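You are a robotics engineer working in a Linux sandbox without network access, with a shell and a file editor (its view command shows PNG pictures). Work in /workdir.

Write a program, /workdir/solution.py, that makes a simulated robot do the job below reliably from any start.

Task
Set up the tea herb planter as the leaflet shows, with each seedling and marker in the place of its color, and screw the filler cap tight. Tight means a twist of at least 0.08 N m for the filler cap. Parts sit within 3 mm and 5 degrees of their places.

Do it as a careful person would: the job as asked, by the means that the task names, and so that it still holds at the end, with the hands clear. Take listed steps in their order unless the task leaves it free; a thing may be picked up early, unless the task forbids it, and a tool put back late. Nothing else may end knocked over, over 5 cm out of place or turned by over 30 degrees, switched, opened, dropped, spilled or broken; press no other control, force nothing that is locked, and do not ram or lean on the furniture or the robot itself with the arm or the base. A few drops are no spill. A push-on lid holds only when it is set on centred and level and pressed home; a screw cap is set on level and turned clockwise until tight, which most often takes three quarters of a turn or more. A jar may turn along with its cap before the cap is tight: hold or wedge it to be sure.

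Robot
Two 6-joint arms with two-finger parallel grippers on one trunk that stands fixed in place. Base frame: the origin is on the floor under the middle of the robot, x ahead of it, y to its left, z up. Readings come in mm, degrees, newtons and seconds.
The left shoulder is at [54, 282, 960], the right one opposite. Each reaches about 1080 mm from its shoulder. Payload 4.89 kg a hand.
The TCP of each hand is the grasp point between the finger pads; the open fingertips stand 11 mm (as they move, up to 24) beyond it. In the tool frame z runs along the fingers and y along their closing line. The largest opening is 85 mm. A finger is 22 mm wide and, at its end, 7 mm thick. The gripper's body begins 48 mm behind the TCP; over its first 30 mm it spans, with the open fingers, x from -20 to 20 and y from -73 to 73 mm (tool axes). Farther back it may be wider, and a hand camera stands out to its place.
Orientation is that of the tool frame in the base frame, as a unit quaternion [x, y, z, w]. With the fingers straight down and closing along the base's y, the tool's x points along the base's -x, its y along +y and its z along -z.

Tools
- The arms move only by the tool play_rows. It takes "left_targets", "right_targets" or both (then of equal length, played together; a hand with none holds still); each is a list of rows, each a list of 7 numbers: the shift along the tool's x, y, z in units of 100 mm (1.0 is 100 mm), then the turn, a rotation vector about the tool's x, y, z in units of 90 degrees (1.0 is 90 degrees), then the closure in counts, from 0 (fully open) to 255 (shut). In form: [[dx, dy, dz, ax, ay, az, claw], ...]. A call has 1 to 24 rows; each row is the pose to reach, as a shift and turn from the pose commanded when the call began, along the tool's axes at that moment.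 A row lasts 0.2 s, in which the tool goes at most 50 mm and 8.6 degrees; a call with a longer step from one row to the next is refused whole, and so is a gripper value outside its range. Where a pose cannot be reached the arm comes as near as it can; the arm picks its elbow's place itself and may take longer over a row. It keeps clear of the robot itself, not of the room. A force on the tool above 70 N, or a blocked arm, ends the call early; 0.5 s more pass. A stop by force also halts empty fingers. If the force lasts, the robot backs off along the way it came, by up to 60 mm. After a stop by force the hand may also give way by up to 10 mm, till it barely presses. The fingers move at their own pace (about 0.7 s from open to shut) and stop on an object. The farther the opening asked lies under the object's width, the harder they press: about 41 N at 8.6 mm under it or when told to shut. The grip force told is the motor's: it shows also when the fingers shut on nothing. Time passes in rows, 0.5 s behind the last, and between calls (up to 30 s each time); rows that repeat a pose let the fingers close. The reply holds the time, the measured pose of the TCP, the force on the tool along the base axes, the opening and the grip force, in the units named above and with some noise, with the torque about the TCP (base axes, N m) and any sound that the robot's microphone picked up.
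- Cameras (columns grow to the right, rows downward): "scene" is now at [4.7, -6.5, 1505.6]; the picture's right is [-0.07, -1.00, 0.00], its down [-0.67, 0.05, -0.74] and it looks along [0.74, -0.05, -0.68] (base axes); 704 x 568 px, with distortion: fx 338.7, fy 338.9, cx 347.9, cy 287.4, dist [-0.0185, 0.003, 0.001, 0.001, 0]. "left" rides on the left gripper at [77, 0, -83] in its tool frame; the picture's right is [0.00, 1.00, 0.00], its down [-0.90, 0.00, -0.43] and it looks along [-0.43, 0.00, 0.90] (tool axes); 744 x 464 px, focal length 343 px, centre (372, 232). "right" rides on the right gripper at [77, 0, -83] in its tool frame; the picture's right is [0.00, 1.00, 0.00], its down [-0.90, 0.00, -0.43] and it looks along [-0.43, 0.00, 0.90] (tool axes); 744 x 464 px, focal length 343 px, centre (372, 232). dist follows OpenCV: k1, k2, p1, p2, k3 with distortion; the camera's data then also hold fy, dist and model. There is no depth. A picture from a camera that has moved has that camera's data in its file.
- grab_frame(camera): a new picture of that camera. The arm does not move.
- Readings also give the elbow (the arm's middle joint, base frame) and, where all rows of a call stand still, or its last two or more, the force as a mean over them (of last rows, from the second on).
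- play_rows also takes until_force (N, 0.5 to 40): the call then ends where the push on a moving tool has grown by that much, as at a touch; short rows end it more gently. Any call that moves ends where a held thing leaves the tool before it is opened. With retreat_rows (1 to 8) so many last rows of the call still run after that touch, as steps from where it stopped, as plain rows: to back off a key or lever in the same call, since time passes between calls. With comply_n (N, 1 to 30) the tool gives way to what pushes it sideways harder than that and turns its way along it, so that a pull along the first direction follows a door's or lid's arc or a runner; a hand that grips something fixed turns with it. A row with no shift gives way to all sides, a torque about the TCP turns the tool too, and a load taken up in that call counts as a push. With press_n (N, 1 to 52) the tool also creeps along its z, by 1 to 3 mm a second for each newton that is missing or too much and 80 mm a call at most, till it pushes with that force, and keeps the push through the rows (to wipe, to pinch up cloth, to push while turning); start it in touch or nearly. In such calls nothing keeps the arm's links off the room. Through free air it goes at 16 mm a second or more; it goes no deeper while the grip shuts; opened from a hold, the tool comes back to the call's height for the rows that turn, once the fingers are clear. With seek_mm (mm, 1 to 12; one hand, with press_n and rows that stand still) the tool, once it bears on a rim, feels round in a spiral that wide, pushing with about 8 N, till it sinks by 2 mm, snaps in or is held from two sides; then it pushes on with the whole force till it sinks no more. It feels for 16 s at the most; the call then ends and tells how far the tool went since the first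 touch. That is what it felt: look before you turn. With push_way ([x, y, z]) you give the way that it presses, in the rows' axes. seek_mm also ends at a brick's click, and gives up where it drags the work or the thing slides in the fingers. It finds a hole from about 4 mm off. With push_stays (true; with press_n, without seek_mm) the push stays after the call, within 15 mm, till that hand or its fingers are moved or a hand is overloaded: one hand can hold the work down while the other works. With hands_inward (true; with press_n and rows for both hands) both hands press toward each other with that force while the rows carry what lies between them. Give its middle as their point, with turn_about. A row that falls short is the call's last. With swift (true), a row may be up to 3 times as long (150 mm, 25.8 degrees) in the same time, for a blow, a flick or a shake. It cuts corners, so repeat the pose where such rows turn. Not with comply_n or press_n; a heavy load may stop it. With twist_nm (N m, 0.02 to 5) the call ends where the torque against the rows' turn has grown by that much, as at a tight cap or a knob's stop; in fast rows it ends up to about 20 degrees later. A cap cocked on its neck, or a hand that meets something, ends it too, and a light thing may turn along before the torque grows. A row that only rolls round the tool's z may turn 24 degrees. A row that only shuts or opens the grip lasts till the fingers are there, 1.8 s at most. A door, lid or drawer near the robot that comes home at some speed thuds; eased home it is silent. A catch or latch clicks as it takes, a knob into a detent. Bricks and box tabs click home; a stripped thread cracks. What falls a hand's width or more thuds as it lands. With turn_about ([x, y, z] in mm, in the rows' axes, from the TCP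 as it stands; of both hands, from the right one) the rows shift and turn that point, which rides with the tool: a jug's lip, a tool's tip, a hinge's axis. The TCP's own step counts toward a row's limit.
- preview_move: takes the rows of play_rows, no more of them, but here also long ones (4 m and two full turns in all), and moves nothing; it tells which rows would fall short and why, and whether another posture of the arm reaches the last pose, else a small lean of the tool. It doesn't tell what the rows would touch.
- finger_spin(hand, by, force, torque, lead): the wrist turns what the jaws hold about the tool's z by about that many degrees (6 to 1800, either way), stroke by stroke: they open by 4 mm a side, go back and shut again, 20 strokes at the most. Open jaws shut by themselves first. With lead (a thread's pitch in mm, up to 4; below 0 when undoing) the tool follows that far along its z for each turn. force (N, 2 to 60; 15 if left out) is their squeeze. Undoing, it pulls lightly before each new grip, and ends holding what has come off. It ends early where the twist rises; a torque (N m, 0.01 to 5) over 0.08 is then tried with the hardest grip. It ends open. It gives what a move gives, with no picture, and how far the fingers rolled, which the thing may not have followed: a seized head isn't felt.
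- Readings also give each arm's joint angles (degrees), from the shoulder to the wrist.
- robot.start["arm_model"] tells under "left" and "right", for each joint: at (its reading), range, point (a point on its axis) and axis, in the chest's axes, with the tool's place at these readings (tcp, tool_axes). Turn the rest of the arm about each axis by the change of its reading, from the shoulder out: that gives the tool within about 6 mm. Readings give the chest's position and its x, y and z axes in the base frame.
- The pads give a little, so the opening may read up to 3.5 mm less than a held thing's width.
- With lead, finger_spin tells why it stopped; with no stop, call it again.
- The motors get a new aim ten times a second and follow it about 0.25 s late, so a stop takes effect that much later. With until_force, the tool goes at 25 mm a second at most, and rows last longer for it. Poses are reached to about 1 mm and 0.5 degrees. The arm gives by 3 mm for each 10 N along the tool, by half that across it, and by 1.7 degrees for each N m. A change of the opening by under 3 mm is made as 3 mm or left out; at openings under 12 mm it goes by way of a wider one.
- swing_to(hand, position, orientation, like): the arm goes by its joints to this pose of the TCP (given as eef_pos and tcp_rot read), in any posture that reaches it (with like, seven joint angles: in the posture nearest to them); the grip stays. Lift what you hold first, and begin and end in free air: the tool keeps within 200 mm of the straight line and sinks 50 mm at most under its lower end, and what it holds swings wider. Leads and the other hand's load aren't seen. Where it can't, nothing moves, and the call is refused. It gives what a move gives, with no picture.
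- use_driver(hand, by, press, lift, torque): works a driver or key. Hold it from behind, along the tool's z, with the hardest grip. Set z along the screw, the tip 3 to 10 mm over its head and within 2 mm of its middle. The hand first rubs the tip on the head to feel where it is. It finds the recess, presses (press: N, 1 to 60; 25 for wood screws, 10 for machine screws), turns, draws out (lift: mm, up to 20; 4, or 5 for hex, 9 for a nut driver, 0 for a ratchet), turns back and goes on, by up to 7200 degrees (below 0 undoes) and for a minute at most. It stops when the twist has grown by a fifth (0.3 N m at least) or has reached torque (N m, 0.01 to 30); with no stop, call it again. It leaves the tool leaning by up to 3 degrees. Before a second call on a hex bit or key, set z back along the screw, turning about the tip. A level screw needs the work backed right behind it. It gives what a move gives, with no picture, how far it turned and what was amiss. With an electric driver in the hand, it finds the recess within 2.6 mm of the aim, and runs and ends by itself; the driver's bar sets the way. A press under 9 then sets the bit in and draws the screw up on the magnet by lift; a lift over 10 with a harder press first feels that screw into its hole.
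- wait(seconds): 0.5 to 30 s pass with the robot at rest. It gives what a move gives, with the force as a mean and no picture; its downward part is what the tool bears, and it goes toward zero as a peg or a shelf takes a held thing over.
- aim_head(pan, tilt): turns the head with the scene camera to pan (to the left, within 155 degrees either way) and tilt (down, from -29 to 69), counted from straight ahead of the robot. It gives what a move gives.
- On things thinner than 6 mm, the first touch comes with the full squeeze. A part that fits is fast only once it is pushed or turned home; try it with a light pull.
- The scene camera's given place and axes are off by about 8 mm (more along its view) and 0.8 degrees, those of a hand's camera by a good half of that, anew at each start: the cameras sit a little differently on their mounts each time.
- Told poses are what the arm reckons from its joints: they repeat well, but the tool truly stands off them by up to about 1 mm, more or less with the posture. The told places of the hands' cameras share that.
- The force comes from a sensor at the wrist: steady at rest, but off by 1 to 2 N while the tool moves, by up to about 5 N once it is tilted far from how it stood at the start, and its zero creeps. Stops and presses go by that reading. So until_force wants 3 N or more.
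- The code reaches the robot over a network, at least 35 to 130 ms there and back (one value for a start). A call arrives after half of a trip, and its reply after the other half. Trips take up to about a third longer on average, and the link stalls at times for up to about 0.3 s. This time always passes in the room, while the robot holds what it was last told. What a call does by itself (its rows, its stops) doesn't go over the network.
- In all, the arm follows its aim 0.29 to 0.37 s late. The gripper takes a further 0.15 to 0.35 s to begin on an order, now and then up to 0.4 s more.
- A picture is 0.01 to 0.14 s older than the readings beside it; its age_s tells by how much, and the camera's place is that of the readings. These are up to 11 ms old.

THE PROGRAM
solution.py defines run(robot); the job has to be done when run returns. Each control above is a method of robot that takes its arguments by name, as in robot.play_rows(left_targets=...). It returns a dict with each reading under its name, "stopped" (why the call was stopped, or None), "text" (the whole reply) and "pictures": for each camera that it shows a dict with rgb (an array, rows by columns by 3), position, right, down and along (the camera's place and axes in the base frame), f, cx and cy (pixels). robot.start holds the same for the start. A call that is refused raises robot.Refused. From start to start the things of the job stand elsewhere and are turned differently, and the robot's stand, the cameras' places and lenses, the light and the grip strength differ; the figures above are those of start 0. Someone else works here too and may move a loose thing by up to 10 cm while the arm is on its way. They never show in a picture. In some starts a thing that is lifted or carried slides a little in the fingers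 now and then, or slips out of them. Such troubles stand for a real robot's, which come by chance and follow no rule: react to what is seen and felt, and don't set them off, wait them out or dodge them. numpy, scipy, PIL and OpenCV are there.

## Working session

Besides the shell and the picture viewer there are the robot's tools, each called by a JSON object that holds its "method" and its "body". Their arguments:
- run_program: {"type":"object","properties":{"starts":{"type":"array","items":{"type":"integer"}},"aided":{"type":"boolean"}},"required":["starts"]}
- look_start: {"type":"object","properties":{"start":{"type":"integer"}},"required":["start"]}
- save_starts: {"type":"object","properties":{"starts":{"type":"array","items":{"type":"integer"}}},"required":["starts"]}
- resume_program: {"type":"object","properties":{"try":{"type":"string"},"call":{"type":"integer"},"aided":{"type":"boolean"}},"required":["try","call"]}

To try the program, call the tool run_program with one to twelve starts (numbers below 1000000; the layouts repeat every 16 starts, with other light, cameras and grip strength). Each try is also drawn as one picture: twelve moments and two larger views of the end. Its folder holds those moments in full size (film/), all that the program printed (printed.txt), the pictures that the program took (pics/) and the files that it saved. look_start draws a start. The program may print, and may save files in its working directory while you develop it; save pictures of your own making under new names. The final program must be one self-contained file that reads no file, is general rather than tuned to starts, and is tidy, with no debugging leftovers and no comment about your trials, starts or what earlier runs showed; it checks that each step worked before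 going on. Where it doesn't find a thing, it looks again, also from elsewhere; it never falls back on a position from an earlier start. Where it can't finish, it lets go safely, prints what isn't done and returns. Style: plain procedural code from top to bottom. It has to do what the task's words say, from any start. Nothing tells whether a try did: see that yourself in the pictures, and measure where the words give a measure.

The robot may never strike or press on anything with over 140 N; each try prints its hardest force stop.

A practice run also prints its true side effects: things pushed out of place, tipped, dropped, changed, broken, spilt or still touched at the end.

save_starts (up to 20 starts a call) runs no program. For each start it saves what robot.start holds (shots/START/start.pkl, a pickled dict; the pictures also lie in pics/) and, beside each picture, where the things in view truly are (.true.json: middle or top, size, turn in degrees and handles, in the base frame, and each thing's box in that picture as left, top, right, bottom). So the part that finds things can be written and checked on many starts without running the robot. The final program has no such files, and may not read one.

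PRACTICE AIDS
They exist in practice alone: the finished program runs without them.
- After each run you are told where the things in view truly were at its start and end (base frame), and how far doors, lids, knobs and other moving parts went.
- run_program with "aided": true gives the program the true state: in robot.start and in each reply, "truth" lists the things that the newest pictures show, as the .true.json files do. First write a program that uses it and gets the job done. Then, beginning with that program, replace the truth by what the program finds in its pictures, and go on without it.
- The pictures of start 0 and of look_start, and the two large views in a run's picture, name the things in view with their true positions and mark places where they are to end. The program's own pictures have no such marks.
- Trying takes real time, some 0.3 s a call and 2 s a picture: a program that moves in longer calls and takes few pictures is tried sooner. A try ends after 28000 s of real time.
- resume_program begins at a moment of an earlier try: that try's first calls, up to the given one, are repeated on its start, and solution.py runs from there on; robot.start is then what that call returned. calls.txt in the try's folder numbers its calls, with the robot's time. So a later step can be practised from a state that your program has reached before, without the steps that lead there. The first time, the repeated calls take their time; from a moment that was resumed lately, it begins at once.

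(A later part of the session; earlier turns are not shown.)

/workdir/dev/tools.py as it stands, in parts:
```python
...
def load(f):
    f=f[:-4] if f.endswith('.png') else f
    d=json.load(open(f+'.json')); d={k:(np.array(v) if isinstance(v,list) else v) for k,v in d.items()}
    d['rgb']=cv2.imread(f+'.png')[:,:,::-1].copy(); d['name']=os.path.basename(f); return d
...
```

{"method": "run_program", "body": {"starts": [298,299,300,301,302,303,304,305,306,307]}}

```text
start 298: the program ran to its end; ended at 1087 s after 571 calls; force stops 0; side effects: none; picture: runs/050_start298/film.png
truly, at the start (base frame, mm): planter trough middle [955.0, -48.0, 776.0], turned -92.0 degrees; planter deck middle [776.0, -52.0, 758.0], turned -93.0 degrees; filler strainer middle [755.0, 370.0, 760.0], turned -110.0 degrees; net pot middle [717.0, 186.0, 766.0], turned -103.0 degrees; net pot middle [714.0, 298.0, 766.0], turned -84.0 degrees; net pot middle [805.0, 198.0, 766.0], turned -91.0 degrees; net pot middle [810.0, 273.0, 766.0], turned -90.0 degrees; mint seedling middle [831.0, -296.0, 784.0], turned -86.0 degrees; chamomile seedling middle [719.0, -303.0, 784.0], turned -86.0 degrees; lavender seedling middle [887.0, -292.0, 784.0], turned -86.0 degrees; hibiscus seedling middle [775.0, -300.0, 784.0], turned -86.0 degrees; seedling dome middle [882.0, 197.0, 763.0], turned -86.0 degrees; seedling dome middle [885.0, 291.0, 763.0], turned -100.0 degrees; seedling dome middle [951.0, 182.0, 763.0], turned -86.0 degrees; seedling dome middle [1034.0, 243.0, 763.0], turned -110.0 degrees; mint marker middle [779.0, -363.0, 767.0], turned -86.0 degrees
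truly, at the end (base frame, mm): planter trough middle [778.0, -51.0, 776.0], turned -93.0 degrees; planter deck middle [778.0, -51.0, 822.0], turned -92.0 degrees; net pot middle [782.0, -120.0, 807.0], turned -119.0 degrees; net pot middle [791.0, 86.0, 807.0], turned -41.0 degrees; net pot middle [786.0, -52.0, 807.0], turned -64.0 degrees; net pot middle [788.0, 16.0, 807.0], turned -47.0 degrees; mint seedling middle [792.0, 86.0, 823.0], turned -93.0 degrees; chamomile seedling middle [789.0, 16.0, 823.0], turned -92.0 degrees; lavender seedling middle [787.0, -52.0, 823.0], turned -93.0 degrees; hibiscus seedling middle [784.0, -120.0, 823.0], turned -92.0 degrees; seedling dome middle [782.0, -120.0, 847.0], turned -134.0 degrees; seedling dome middle [789.0, 16.0, 847.0], turned -58.0 degrees; seedling dome middle [786.0, -51.0, 847.0], turned -132.0 degrees; seedling dome middle [791.0, 86.0, 847.0], turned 158.0 degrees; mint marker middle [739.0, 88.0, 820.0], turned -92.0 degrees; chamomile marker middle [736.0, 18.0, 820.0], turned -93.0 degrees

start 299: the program ran to its end; ended at 1138 s after 601 calls; force stops 0; side effects: none; picture: runs/050_start299/film.png
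truly, at the start (base frame, mm): planter trough middle [952.0, -57.0, 776.0], turned -98.0 degrees; planter deck middle [775.0, -56.0, 758.0], turned -90.0 degrees; filler strainer middle [814.0, 372.0, 760.0], turned -80.0 degrees; net pot middle [723.0, 182.0, 766.0], turned -106.0 degrees; net pot middle [709.0, 277.0, 766.0], turned -124.0 degrees; net pot middle [810.0, 177.0, 766.0], turned -92.0 degrees; net pot middle [811.0, 273.0, 766.0], turned -94.0 degrees; mint seedling middle [873.0, -347.0, 784.0], turned -63.0 degrees; chamomile seedling middle [774.0, -398.0, 784.0], turned -63.0 degrees; lavender seedling middle [923.0, -322.0, 784.0], turned -63.0 degrees; hibiscus seedling middle [824.0, -373.0, 784.0], turned -63.0 degrees; seedling dome middle [903.0, 180.0, 763.0], turned -98.0 degrees; seedling dome middle [892.0, 305.0, 763.0], turned -64.0 degrees; seedling dome middle [1061.0, 185.0, 763.0], turned -102.0 degrees; seedling dome middle [1006.0, 282.0, 763.0], turned -54.0 degrees; mint marker middle [852.0, -429.0, 767.0], turned -63.0 degrees
truly, at the end (base frame, mm): planter trough middle [777.0, -55.0, 776.0], turned -90.0 degrees; planter deck middle [777.0, -55.0, 822.0], turned -90.0 degrees; net pot middle [785.0, -56.0, 807.0], turned -2.0 degrees; net pot middle [786.0, 82.0, 807.0], turned -79.0 degrees; net pot middle [785.0, -126.0, 807.0], turned -78.0 degrees; net pot middle [785.0, 12.0, 807.0], turned -49.0 degrees; mint seedling middle [788.0, 82.0, 823.0], turned -60.0 degrees; chamomile seedling middle [786.0, 11.0, 823.0], turned -60.0 degrees; lavender seedling middle [787.0, -56.0, 823.0], turned -60.0 degrees; hibiscus seedling middle [787.0, -126.0, 823.0], turned -60.0 degrees; seedling dome middle [785.0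, -126.0, 847.0], turned -129.0 degrees; seedling dome middle [785.0, 12.0, 847.0], turned -15.0 degrees; seedling dome middle [786.0, -56.0, 847.0], turned -133.0 degrees; seedling dome middle [786.0, 82.0, 847.0], turned -100.0 degrees; mint marker middle [734.0, 82.0, 820.0], turned -90.0 degrees; chamomile marker middle [734.0, 12.0, 820.0], turned -90.0 degrees

start 300: the program ran to its end; ended at 1090 s after 597 calls; force stops 0; side effects: none; picture: runs/050_start300/film.png
truly, at the start (base frame, mm): planter trough middle [934.0, -64.0, 776.0], turned -95.0 degrees; planter deck middle [761.0, -47.0, 758.0], turned -89.0 degrees; filler strainer middle [785.0, 372.0, 760.0], turned -104.0 degrees; net pot middle [722.0, 177.0, 766.0], turned -92.0 degrees; net pot middle [704.0, 317.0, 766.0], turned -101.0 degrees; net pot middle [803.0, 198.0, 766.0], turned -100.0 degrees; net pot middle [810.0, 273.0, 766.0], turned -90.0 degrees; mint seedling middle [890.0, -325.0, 784.0], turned -71.0 degrees; chamomile seedling middle [784.0, -361.0, 784.0], turned -71.0 degrees; lavender seedling middle [943.0, -307.0, 784.0], turned -71.0 degrees; hibiscus seedling middle [837.0, -343.0, 784.0], turned -71.0 degrees; seedling dome middle [887.0, 198.0, 763.0], turned -87.0 degrees; seedling dome middle [886.0, 287.0, 763.0], turned -86.0 degrees; seedling dome middle [1063.0, 182.0, 763.0], turned -64.0 degrees; seedling dome middle [1010.0, 292.0, 763.0], turned -92.0 degrees; mint marker middle [857.0, -403.0, 767.0], turned -71.0 degrees
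truly, at the end (base frame, mm): planter trough middle [766.0, -45.0, 776.0], turned -89.0 degrees; planter deck middle [766.0, -45.0, 822.0], turned -89.0 degrees; net pot middle [776.0, -115.0, 807.0], turned -62.0 degrees; net pot middle [772.0, 92.0, 807.0], turned -145.0 degrees; net pot middle [774.0, -46.0, 807.0], turned -105.0 degrees; net pot middle [773.0, 22.0, 807.0], turned -134.0 degrees; mint seedling middle [772.0, 91.0, 823.0], turned -75.0 degrees; chamomile seedling middle [774.0, 23.0, 823.0], turned -74.0 degrees; lavender seedling middle [775.0, -46.0, 823.0], turned -75.0 degrees; hibiscus seedling middle [777.0, -115.0, 823.0], turned -74.0 degrees; seedling dome middle [776.0, -115.0, 847.0], turned -110.0 degrees; seedling dome middle [774.0, -46.0, 847.0], turned -129.0 degrees; seedling dome middle [773.0, 23.0, 847.0], turned -153.0 degrees; seedling dome middle [772.0, 93.0, 847.0], turned -140.0 degrees; mint marker middle [720.0, 91.0, 820.0], turned -89.0 degrees; chamomile marker middle [721.0, 22.0, 820.0], turned -89.0 degrees

start 301: the program ran to its end; ended at 1092 s after 593 calls; force stops 0; side effects: none; picture: runs/050_start301/film.png
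truly, at the start (base frame, mm): planter trough middle [961.0, -79.0, 776.0], turned -91.0 degrees; planter deck middle [765.0, -59.0, 758.0], turned -92.0 degrees; filler strainer middle [780.0, 363.0, 760.0], turned -122.0 degrees; net pot middle [734.0, 199.0, 766.0], turned -88.0 degrees; net pot middle [730.0, 288.0, 766.0], turned -80.0 degrees; net pot middle [807.0, 192.0, 766.0], turned -89.0 degrees; net pot middle [810.0, 273.0, 766.0], turned -90.0 degrees; mint seedling middle [856.0, -337.0, 784.0], turned -93.0 degrees; chamomile seedling middle [744.0, -332.0, 784.0], turned -93.0 degrees; lavender seedling middle [912.0, -340.0, 784.0], turned -93.0 degrees; hibiscus seedling middle [800.0, -334.0, 784.0], turned -93.0 degrees; seedling dome middle [900.0, 172.0, 763.0], turned -75.0 degrees; seedling dome middle [884.0, 257.0, 763.0], turned -72.0 degrees; seedling dome middle [1034.0, 160.0, 763.0], turned -65.0 degrees; seedling dome middle [1016.0, 270.0, 763.0], turned -91.0 degrees; mint marker middle [797.0, -397.0, 767.0], turned -93.0 degrees
truly, at the end (base frame, mm): planter trough middle [767.0, -58.0, 776.0], turned -91.0 degrees; planter deck middle [767.0, -58.0, 822.0], turned -91.0 degrees; net pot middle [776.0, -59.0, 807.0], turned -59.0 degrees; net pot middle [778.0, 79.0, 807.0], turned -36.0 degrees; net pot middle [773.0, -128.0, 807.0], turned -106.0 degrees; net pot middle [776.0, 10.0, 807.0], turned -46.0 degrees; mint seedling middle [779.0, 79.0, 823.0], turned -91.0 degrees; chamomile seedling middle [777.0, 10.0, 823.0], turned -91.0 degrees; lavender seedling middle [775.0, -59.0, 823.0], turned -91.0 degrees; hibiscus seedling middle [775.0, -128.0, 823.0], turned -91.0 degrees; seedling dome middle [774.0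, -128.0, 847.0], turned -107.0 degrees; seedling dome middle [775.0, -59.0, 847.0], turned -118.0 degrees; seedling dome middle [776.0, 10.0, 847.0], turned -171.0 degrees; seedling dome middle [778.0, 79.0, 847.0], turned -138.0 degrees; mint marker middle [726.0, 80.0, 820.0], turned -91.0 degrees; chamomile marker middle [725.0, 11.0, 820.0], turned -91.0 degrees

start 302: the program ran to its end; ended at 1157 s after 604 calls; force stops 0; side effects: none; picture: runs/050_start302/film.png
truly, at the start (base frame, mm): planter trough middle [952.0, -68.0, 776.0], turned -91.0 degrees; planter deck middle [760.0, -42.0, 758.0], turned -92.0 degrees; filler strainer middle [769.0, 366.0, 760.0], turned -103.0 degrees; net pot middle [727.0, 189.0, 766.0], turned -108.0 degrees; net pot middle [730.0, 282.0, 766.0], turned -77.0 degrees; net pot middle [814.0, 185.0, 766.0], turned -92.0 degrees; net pot middle [821.0, 276.0, 766.0], turned -87.0 degrees; mint seedling middle [864.0, -334.0, 784.0], turned -73.0 degrees; chamomile seedling middle [757.0, -367.0, 784.0], turned -73.0 degrees; lavender seedling middle [917.0, -318.0, 784.0], turned -73.0 degrees; hibiscus seedling middle [810.0, -351.0, 784.0], turned -73.0 degrees; seedling dome middle [888.0, 172.0, 763.0], turned -94.0 degrees; seedling dome middle [896.0, 249.0, 763.0], turned -94.0 degrees; seedling dome middle [975.0, 160.0, 763.0], turned -96.0 degrees; seedling dome middle [1036.0, 305.0, 763.0], turned -77.0 degrees; mint marker middle [829.0, -411.0, 767.0], turned -73.0 degrees
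truly, at the end (base frame, mm): planter trough middle [764.0, -41.0, 776.0], turned -91.0 degrees; planter deck middle [765.0, -41.0, 822.0], turned -91.0 degrees; net pot middle [773.0, -43.0, 807.0], turned -95.0 degrees; net pot middle [777.0, 96.0, 807.0], turned -34.0 degrees; net pot middle [771.0, -111.0, 807.0], turned -92.0 degrees; net pot middle [774.0, 26.0, 807.0], turned -43.0 degrees; mint seedling middle [779.0, 96.0, 823.0], turned -76.0 degrees; chamomile seedling middle [775.0, 27.0, 823.0], turned -77.0 degrees; lavender seedling middle [774.0, -42.0, 823.0], turned -77.0 degrees; hibiscus seedling middle [773.0, -111.0, 823.0], turned -77.0 degrees; seedling dome middle [771.0, -111.0, 847.0], turned 176.0 degrees; seedling dome middle [774.0, 26.0, 847.0], turned -55.0 degrees; seedling dome middle [773.0, -42.0, 847.0], turned -143.0 degrees; seedling dome middle [777.0, 96.0, 847.0], turned -174.0 degrees; mint marker middle [724.0, 97.0, 820.0], turned -91.0 degrees; chamomile marker middle [723.0, 28.0, 820.0], turned -91.0 degrees

start 303: the program ran to its end; ended at 1223 s after 609 calls; force stops 0; side effects: none; picture: runs/050_start303/film.png
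truly, at the start (base frame, mm): planter trough middle [926.0, -47.0, 776.0], turned -89.0 degrees; planter deck middle [769.0, -57.0, 758.0], turned -89.0 degrees; filler strainer middle [814.0, 389.0, 760.0], turned -75.0 degrees; net pot middle [705.0, 183.0, 766.0], turned -94.0 degrees; net pot middle [716.0, 324.0, 766.0], turned -104.0 degrees; net pot middle [793.0, 177.0, 766.0], turned -84.0 degrees; net pot middle [799.0, 262.0, 766.0], turned -97.0 degrees; mint seedling middle [865.0, -329.0, 784.0], turned -102.0 degrees; chamomile seedling middle [756.0, -305.0, 784.0], turned -102.0 degrees; lavender seedling middle [920.0, -342.0, 784.0], turned -102.0 degrees; hibiscus seedling middle [810.0, -317.0, 784.0], turned -102.0 degrees; seedling dome middle [905.0, 201.0, 763.0], turned -92.0 degrees; seedling dome middle [888.0, 284.0, 763.0], turned -112.0 degrees; seedling dome middle [1019.0, 181.0, 763.0], turned -74.0 degrees; seedling dome middle [1054.0, 280.0, 763.0], turned -113.0 degrees; mint marker middle [797.0, -379.0, 767.0], turned -102.0 degrees
truly, at the end (base frame, mm): planter trough middle [770.0, -56.0, 776.0], turned -90.0 degrees; planter deck middle [771.0, -57.0, 822.0], turned -89.0 degrees; net pot middle [779.0, -57.0, 807.0], turned -64.0 degrees; net pot middle [778.0, 81.0, 807.0], turned -148.0 degrees; net pot middle [780.0, -126.0, 807.0], turned -68.0 degrees; net pot middle [778.0, 11.0, 807.0], turned -142.0 degrees; mint seedling middle [778.0, 80.0, 823.0], turned -104.0 degrees; chamomile seedling middle [779.0, 11.0, 823.0], turned -105.0 degrees; lavender seedling middle [779.0, -58.0, 823.0], turned -105.0 degrees; hibiscus seedling middle [780.0, -126.0, 823.0], turned -105.0 degrees; seedling dome middle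 [781.0, -127.0, 847.0], turned -108.0 degrees; seedling dome middle [778.0, 11.0, 847.0], turned -156.0 degrees; seedling dome middle [779.0, -57.0, 847.0], turned -89.0 degrees; seedling dome middle [777.0, 81.0, 847.0], turned 143.0 degrees; mint marker middle [726.0, 79.0, 820.0], turned -90.0 degrees; chamomile marker middle [726.0, 11.0, 820.0], turned -90.0 degrees

start 304: the program ran to its end; ended at 1403 s after 694 calls; force stops 0; side effects: none; picture: runs/050_start304/film.png
truly, at the start (base frame, mm): planter trough middle [953.0, -47.0, 776.0], turned -91.0 degrees; planter deck middle [746.0, -75.0, 758.0], turned -89.0 degrees; filler strainer middle [765.0, 356.0, 760.0], turned -127.0 degrees; net pot middle [720.0, 181.0, 766.0], turned -98.0 degrees; net pot middle [706.0, 289.0, 766.0], turned -87.0 degrees; net pot middle [800.0, 172.0, 766.0], turned -100.0 degrees; net pot middle [790.0, 263.0, 766.0], turned -92.0 degrees; mint seedling middle [840.0, -329.0, 784.0], turned -95.0 degrees; chamomile seedling middle [728.0, -319.0, 784.0], turned -95.0 degrees; lavender seedling middle [895.0, -333.0, 784.0], turned -95.0 degrees; hibiscus seedling middle [784.0, -324.0, 784.0], turned -95.0 degrees; seedling dome middle [891.0, 197.0, 763.0], turned -98.0 degrees; seedling dome middle [891.0, 294.0, 763.0], turned -85.0 degrees; seedling dome middle [1013.0, 182.0, 763.0], turned -112.0 degrees; seedling dome middle [1034.0, 302.0, 763.0], turned -89.0 degrees; mint marker middle [779.0, -387.0, 767.0], turned -95.0 degrees
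truly, at the end (base frame, mm): planter trough middle [766.0, -73.0, 776.0], turned -89.0 degrees; planter deck middle [767.0, -74.0, 822.0], turned -89.0 degrees; net pot middle [776.0, -74.0, 807.0], turned -128.0 degrees; net pot middle [772.0, 64.0, 807.0], turned -130.0 degrees; net pot middle [776.0, -143.0, 807.0], turned -113.0 degrees; net pot middle [774.0, -6.0, 807.0], turned -136.0 degrees; mint seedling middle [773.0, 63.0, 823.0], turned -89.0 degrees; chamomile seedling middle [774.0, -5.0, 823.0], turned -89.0 degrees; lavender seedling middle [776.0, -74.0, 823.0], turned -88.0 degrees; hibiscus seedling middle [778.0, -142.0, 823.0], turned -89.0 degrees; seedling dome middle [776.0, -143.0, 847.0], turned -127.0 degrees; seedling dome middle [774.0, -6.0, 847.0], turned -128.0 degrees; seedling dome middle [775.0, -74.0, 847.0], turned -126.0 degrees; seedling dome middle [772.0, 64.0, 847.0], turned -177.0 degrees; mint marker middle [720.0, 63.0, 820.0], turned -89.0 degrees; chamomile marker middle [721.0, -6.0, 820.0], turned -88.0 degrees

start 305: the program ran to its end; ended at 1057 s after 576 calls; force stops 0; side effects: none; picture: runs/050_start305/film.png
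truly, at the start (base frame, mm): planter trough middle [941.0, -66.0, 776.0], turned -99.0 degrees; planter deck middle [744.0, -58.0, 758.0], turned -89.0 degrees; filler strainer middle [785.0, 389.0, 760.0], turned -124.0 degrees; net pot middle [705.0, 193.0, 766.0], turned -76.0 degrees; net pot middle [717.0, 286.0, 766.0], turned -77.0 degrees; net pot middle [828.0, 185.0, 766.0], turned -85.0 degrees; net pot middle [805.0, 257.0, 766.0], turned -90.0 degrees; mint seedling middle [902.0, -354.0, 784.0], turned -96.0 degrees; chamomile seedling middle [790.0, -343.0, 784.0], turned -96.0 degrees; lavender seedling middle [957.0, -359.0, 784.0], turned -96.0 degrees; hibiscus seedling middle [846.0, -348.0, 784.0], turned -96.0 degrees; seedling dome middle [904.0, 194.0, 763.0], turned -82.0 degrees; seedling dome middle [893.0, 271.0, 763.0], turned -93.0 degrees; seedling dome middle [982.0, 166.0, 763.0], turned -80.0 degrees; seedling dome middle [980.0, 297.0, 763.0], turned -117.0 degrees; mint marker middle [839.0, -411.0, 767.0], turned -96.0 degrees
truly, at the end (base frame, mm): planter trough middle [768.0, -56.0, 776.0], turned -89.0 degrees; planter deck middle [768.0, -56.0, 822.0], turned -89.0 degrees; net pot middle [777.0, -56.0, 807.0], turned -106.0 degrees; net pot middle [774.0, 81.0, 807.0], turned -122.0 degrees; net pot middle [778.0, -125.0, 807.0], turned -84.0 degrees; net pot middle [775.0, 12.0, 807.0], turned -133.0 degrees; mint seedling middle [775.0, 81.0, 823.0], turned -89.0 degrees; chamomile seedling middle [776.0, 13.0, 823.0], turned -89.0 degrees; lavender seedling middle [777.0, -56.0, 823.0], turned -89.0 degrees; hibiscus seedling middle [779.0, -126.0, 823.0], turned -89.0 degrees; seedling dome middle [778.0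, -126.0, 847.0], turned -155.0 degrees; seedling dome middle [775.0, 13.0, 847.0], turned -137.0 degrees; seedling dome middle [777.0, -57.0, 847.0], turned -123.0 degrees; seedling dome middle [774.0, 81.0, 847.0], turned -162.0 degrees; mint marker middle [722.0, 81.0, 820.0], turned -89.0 degrees; chamomile marker middle [723.0, 12.0, 820.0], turned -89.0 degrees

start 306: the program ran to its end; ended at 1128 s after 600 calls; force stops 0; side effects: none; picture: runs/050_start306/film.png
truly, at the start (base frame, mm): planter trough middle [952.0, -75.0, 776.0], turned -92.0 degrees; planter deck middle [772.0, -53.0, 758.0], turned -96.0 degrees; filler strainer middle [819.0, 336.0, 760.0], turned -101.0 degrees; net pot middle [719.0, 181.0, 766.0], turned -96.0 degrees; net pot middle [722.0, 313.0, 766.0], turned -99.0 degrees; net pot middle [803.0, 180.0, 766.0], turned -91.0 degrees; net pot middle [810.0, 273.0, 766.0], turned -90.0 degrees; mint seedling middle [858.0, -329.0, 784.0], turned -91.0 degrees; chamomile seedling middle [746.0, -328.0, 784.0], turned -91.0 degrees; lavender seedling middle [914.0, -330.0, 784.0], turned -91.0 degrees; hibiscus seedling middle [802.0, -328.0, 784.0], turned -91.0 degrees; seedling dome middle [904.0, 160.0, 763.0], turned -83.0 degrees; seedling dome middle [881.0, 237.0, 763.0], turned -98.0 degrees; seedling dome middle [1031.0, 157.0, 763.0], turned -80.0 degrees; seedling dome middle [955.0, 297.0, 763.0], turned -92.0 degrees; mint marker middle [801.0, -391.0, 767.0], turned -91.0 degrees
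truly, at the end (base frame, mm): planter trough middle [773.0, -50.0, 776.0], turned -96.0 degrees; planter deck middle [773.0, -51.0, 822.0], turned -96.0 degrees; net pot middle [774.0, -121.0, 807.0], turned -116.0 degrees; net pot middle [795.0, 84.0, 807.0], turned -60.0 degrees; net pot middle [781.0, -53.0, 807.0], turned -68.0 degrees; net pot middle [788.0, 15.0, 807.0], turned -51.0 degrees; mint seedling middle [796.0, 84.0, 823.0], turned -96.0 degrees; chamomile seedling middle [789.0, 16.0, 823.0], turned -96.0 degrees; lavender seedling middle [781.0, -54.0, 823.0], turned -96.0 degrees; hibiscus seedling middle [775.0, -121.0, 823.0], turned -81.0 degrees; seedling dome middle [774.0, -121.0, 847.0], turned 180.0 degrees; seedling dome middle [781.0, -53.0, 847.0], turned -150.0 degrees; seedling dome middle [788.0, 15.0, 847.0], turned -176.0 degrees; seedling dome middle [795.0, 85.0, 847.0], turned -144.0 degrees; mint marker middle [743.0, 91.0, 820.0], turned -96.0 degrees; chamomile marker middle [736.0, 21.0, 820.0], turned -96.0 degrees

start 307: the program ran to its end; ended at 1041 s after 580 calls; force stops 0; side effects: none; picture: runs/050_start307/film.png
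truly, at the start (base frame, mm): planter trough middle [952.0, -38.0, 776.0], turned -90.0 degrees; planter deck middle [778.0, -63.0, 758.0], turned -94.0 degrees; filler strainer middle [867.0, 387.0, 760.0], turned -97.0 degrees; net pot middle [733.0, 184.0, 766.0], turned -98.0 degrees; net pot middle [724.0, 284.0, 766.0], turned -93.0 degrees; net pot middle [822.0, 193.0, 766.0], turned -89.0 degrees; net pot middle [796.0, 277.0, 766.0], turned -92.0 degrees; mint seedling middle [858.0, -349.0, 784.0], turned -72.0 degrees; chamomile seedling middle [751.0, -383.0, 784.0], turned -72.0 degrees; lavender seedling middle [911.0, -332.0, 784.0], turned -72.0 degrees; hibiscus seedling middle [804.0, -366.0, 784.0], turned -72.0 degrees; seedling dome middle [897.0, 199.0, 763.0], turned -101.0 degrees; seedling dome middle [894.0, 295.0, 763.0], turned -83.0 degrees; seedling dome middle [1074.0, 179.0, 763.0], turned -108.0 degrees; seedling dome middle [1011.0, 261.0, 763.0], turned -86.0 degrees; mint marker middle [824.0, -426.0, 767.0], turned -72.0 degrees
truly, at the end (base frame, mm): planter trough middle [781.0, -61.0, 776.0], turned -93.0 degrees; planter deck middle [781.0, -62.0, 822.0], turned -93.0 degrees; net pot middle [785.0, -132.0, 807.0], turned -116.0 degrees; net pot middle [797.0, 74.0, 807.0], turned -51.0 degrees; net pot middle [790.0, -63.0, 807.0], turned -63.0 degrees; net pot middle [793.0, 6.0, 807.0], turned -50.0 degrees; mint seedling middle [798.0, 74.0, 823.0], turned -79.0 degrees; chamomile seedling middle [793.0, 6.0, 823.0], turned -78.0 degrees; lavender seedling middle [791.0, -63.0, 823.0], turned -78.0 degrees; hibiscus seedling middle [787.0, -131.0, 823.0], turned -79.0 degrees; seedling dome middle [786.0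, -131.0, 847.0], turned -134.0 degrees; seedling dome middle [790.0, -64.0, 847.0], turned -130.0 degrees; seedling dome middle [794.0, 6.0, 847.0], turned 159.0 degrees; seedling dome middle [797.0, 74.0, 847.0], turned -134.0 degrees; mint marker middle [745.0, 77.0, 820.0], turned -93.0 degrees; chamomile marker middle [741.0, 9.0, 820.0], turned -94.0 degrees
```

```bash
cd /workdir; python3 - <<'EOF'
import glob,cv2,numpy as np,json,os
ims=[]
for d in sorted(glob.glob('runs/050_start*')):
    p=sorted(glob.glob(d+'/pics/*.png'))[3:]
    s=''.join(x.split('_')[-1][0] for x in p)
    import itertools
    print(d[-3:],os.path.getsize(d+'/printed.txt'),len(p),' '.join(k+str(len(list(g))) for k,g in itertools.groupby(s)))
    im=cv2.imread(p[-1]); im=cv2.resize(im,(620,387)); cv2.putText(im,d[-3:],(5,25),0,0.9,(0,255,255),2); ims.append(im)
ims+= [0*ims[0]]*2
cv2.imwrite('v/a.png',np.vstack([np.hstack(ims[i:i+3]) for i in range(0,12,3)]))
t=json.load(open('shots/100/pics/000_scene.true.json'))['things']
print([(x['name'],x['size']) for x in t if 'seedling' in x['name']])
EOF
```

```text
298 0 120 r10 l8 r1 l14 r2 l20 r20 l20 r25
299 0 127 r10 l8 r1 l14 r2 l27 r20 l20 r25
300 0 127 r10 l8 r1 l14 r2 l27 r20 l20 r25
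301 0 124 r10 l8 r1 l14 r2 l24 r20 l20 r25
302 0 124 r10 l8 r1 l14 r2 l24 r20 l20 r25
303 0 127 r10 l8 r1 l14 r2 l27 r20 l20 r25
304 0 126 r10 l8 r1 l14 r2 l20 r20 l20 r31
305 0 120 r10 l8 r1 l14 r2 l20 r20 l20 r25
306 0 127 r10 l8 r1 l14 r2 l27 r20 l20 r25
307 0 120 r10 l8 r1 l14 r2 l20 r20 l20 r25
[('mint seedling', [31.0, 31.0, 78.0]), ('chamomile seedling', [31.0, 31.0, 78.0]), ('lavender seedling', [31.0, 31.0, 78.0]), ('hibiscus seedling', [31.0, 31.0, 78.0]), ('seedling dome', [50.0, 50.0, 47.0]), ('seedling dome', [50.0, 50.0, 47.0]), ('seedling dome', [50.0, 50.0, 47.0]), ('seedling dome', [50.0, 50.0, 47.0])]
```

View /workdir/v/a.png

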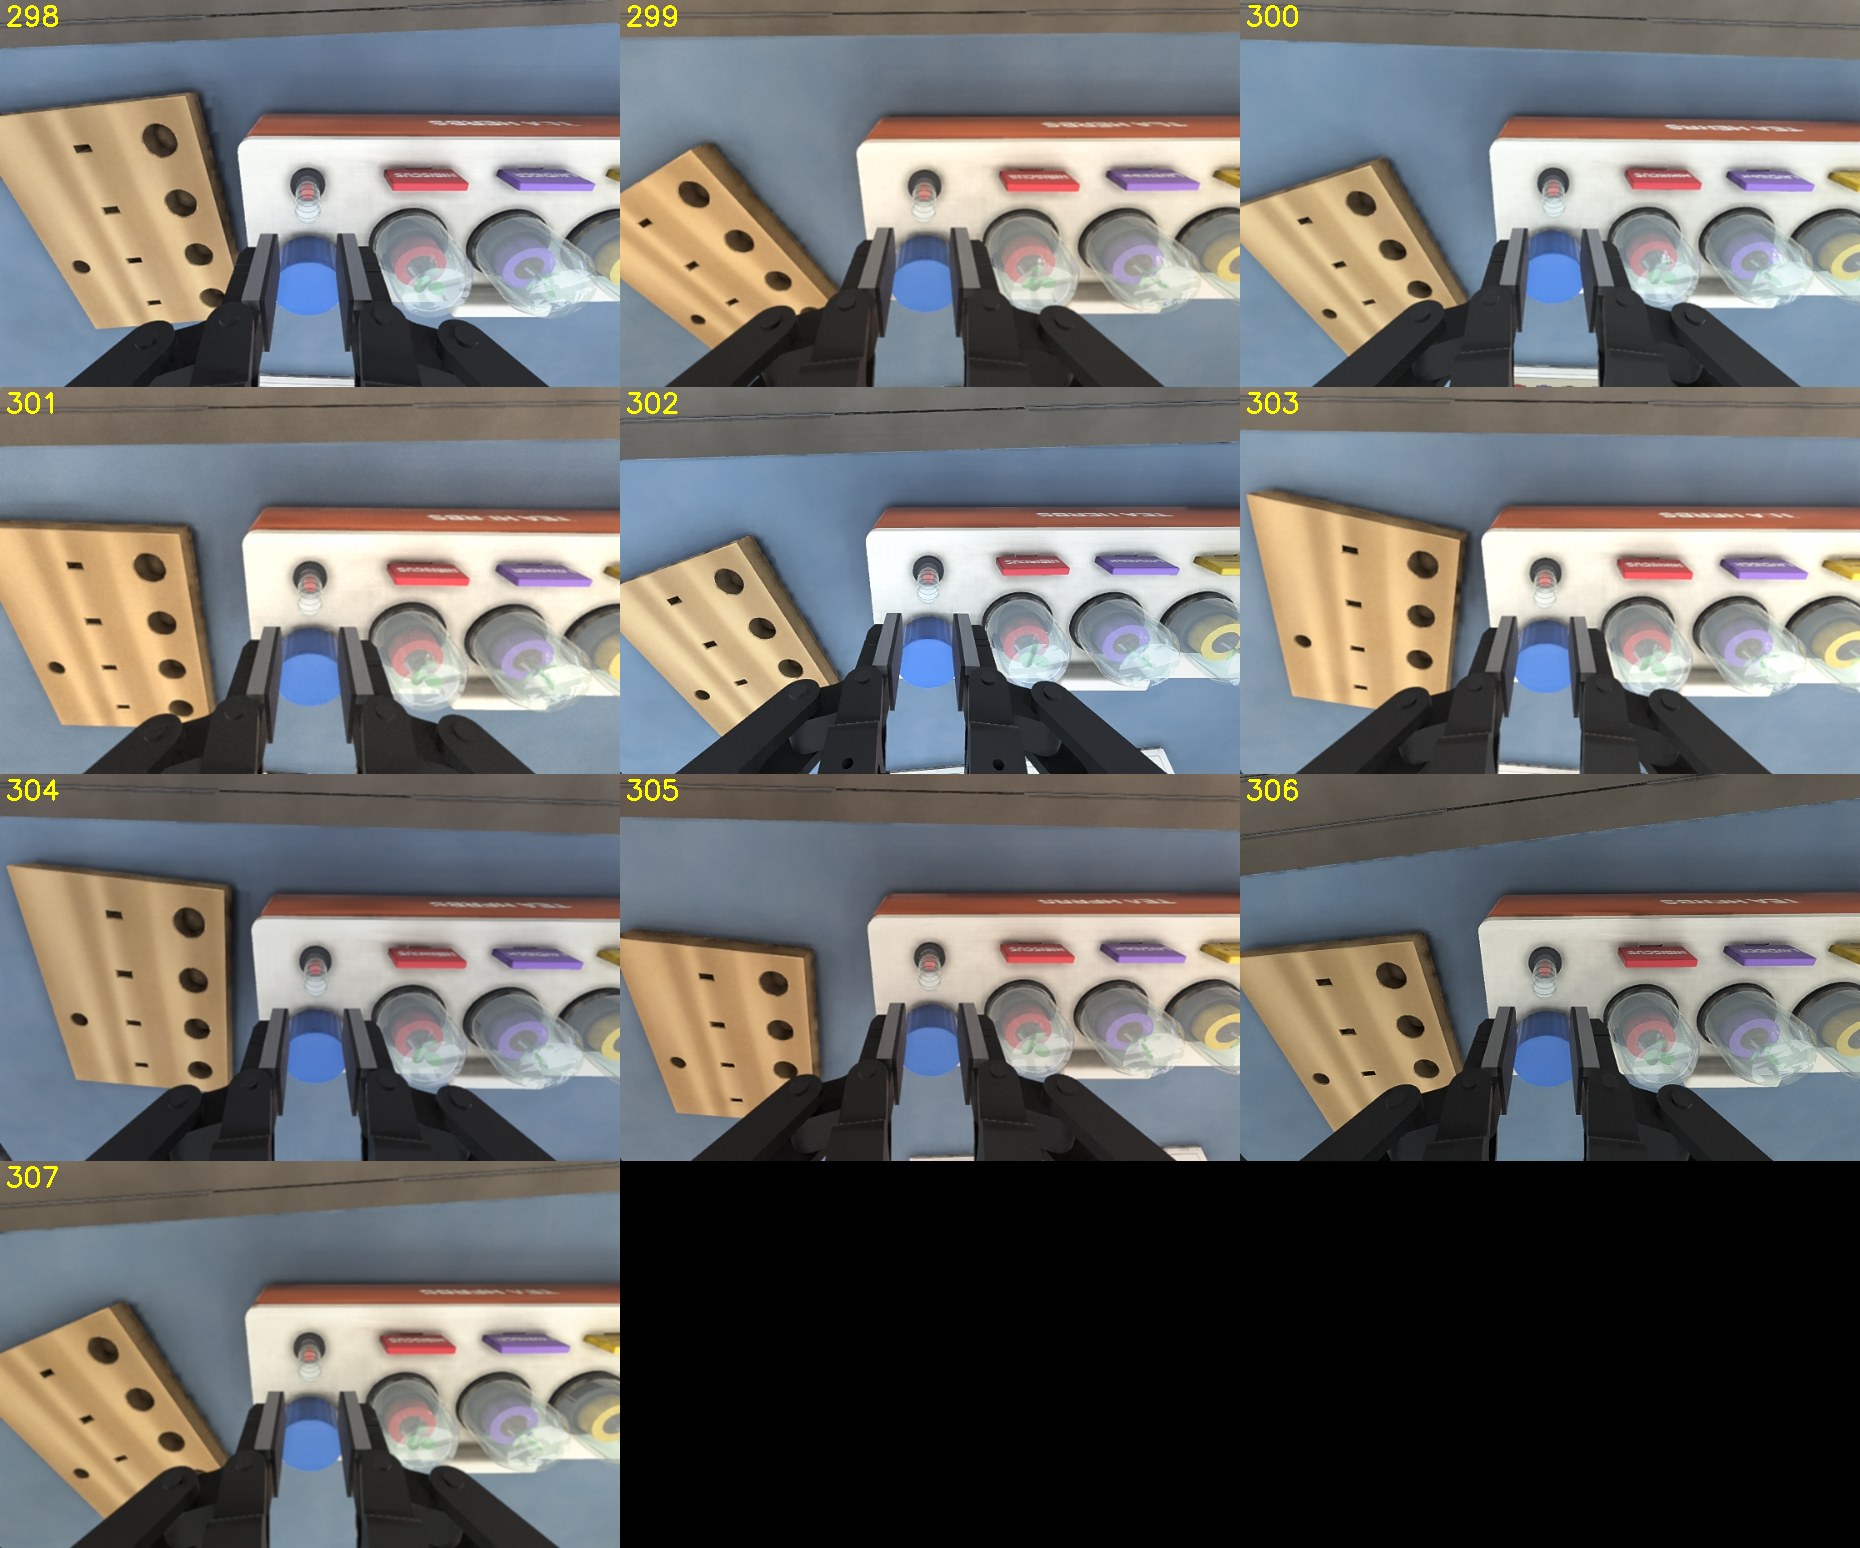

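```bash
cd /workdir; cmp solution.py dev/solution_tally2.py && echo same; ls runs | tail -15; for s in 298 299 300 301 302 303 304 305 306 307; do echo $s $(ls runs/050_start$s/pics/*.png | wc -l); done; ls runs/050_start299
```

```text
same
045_start228
046_start218
047_start219
048_start218
049_start219
050_start298
050_start299
050_start300
050_start301
050_start302
050_start303
050_start304
050_start305
050_start306
050_start307
298 123
299 130
300 130
301 127
302 127
303 130
304 129
305 123
306 130
307 123
calls.txt
film
film.png
pics
printed.txt
solution.py
```

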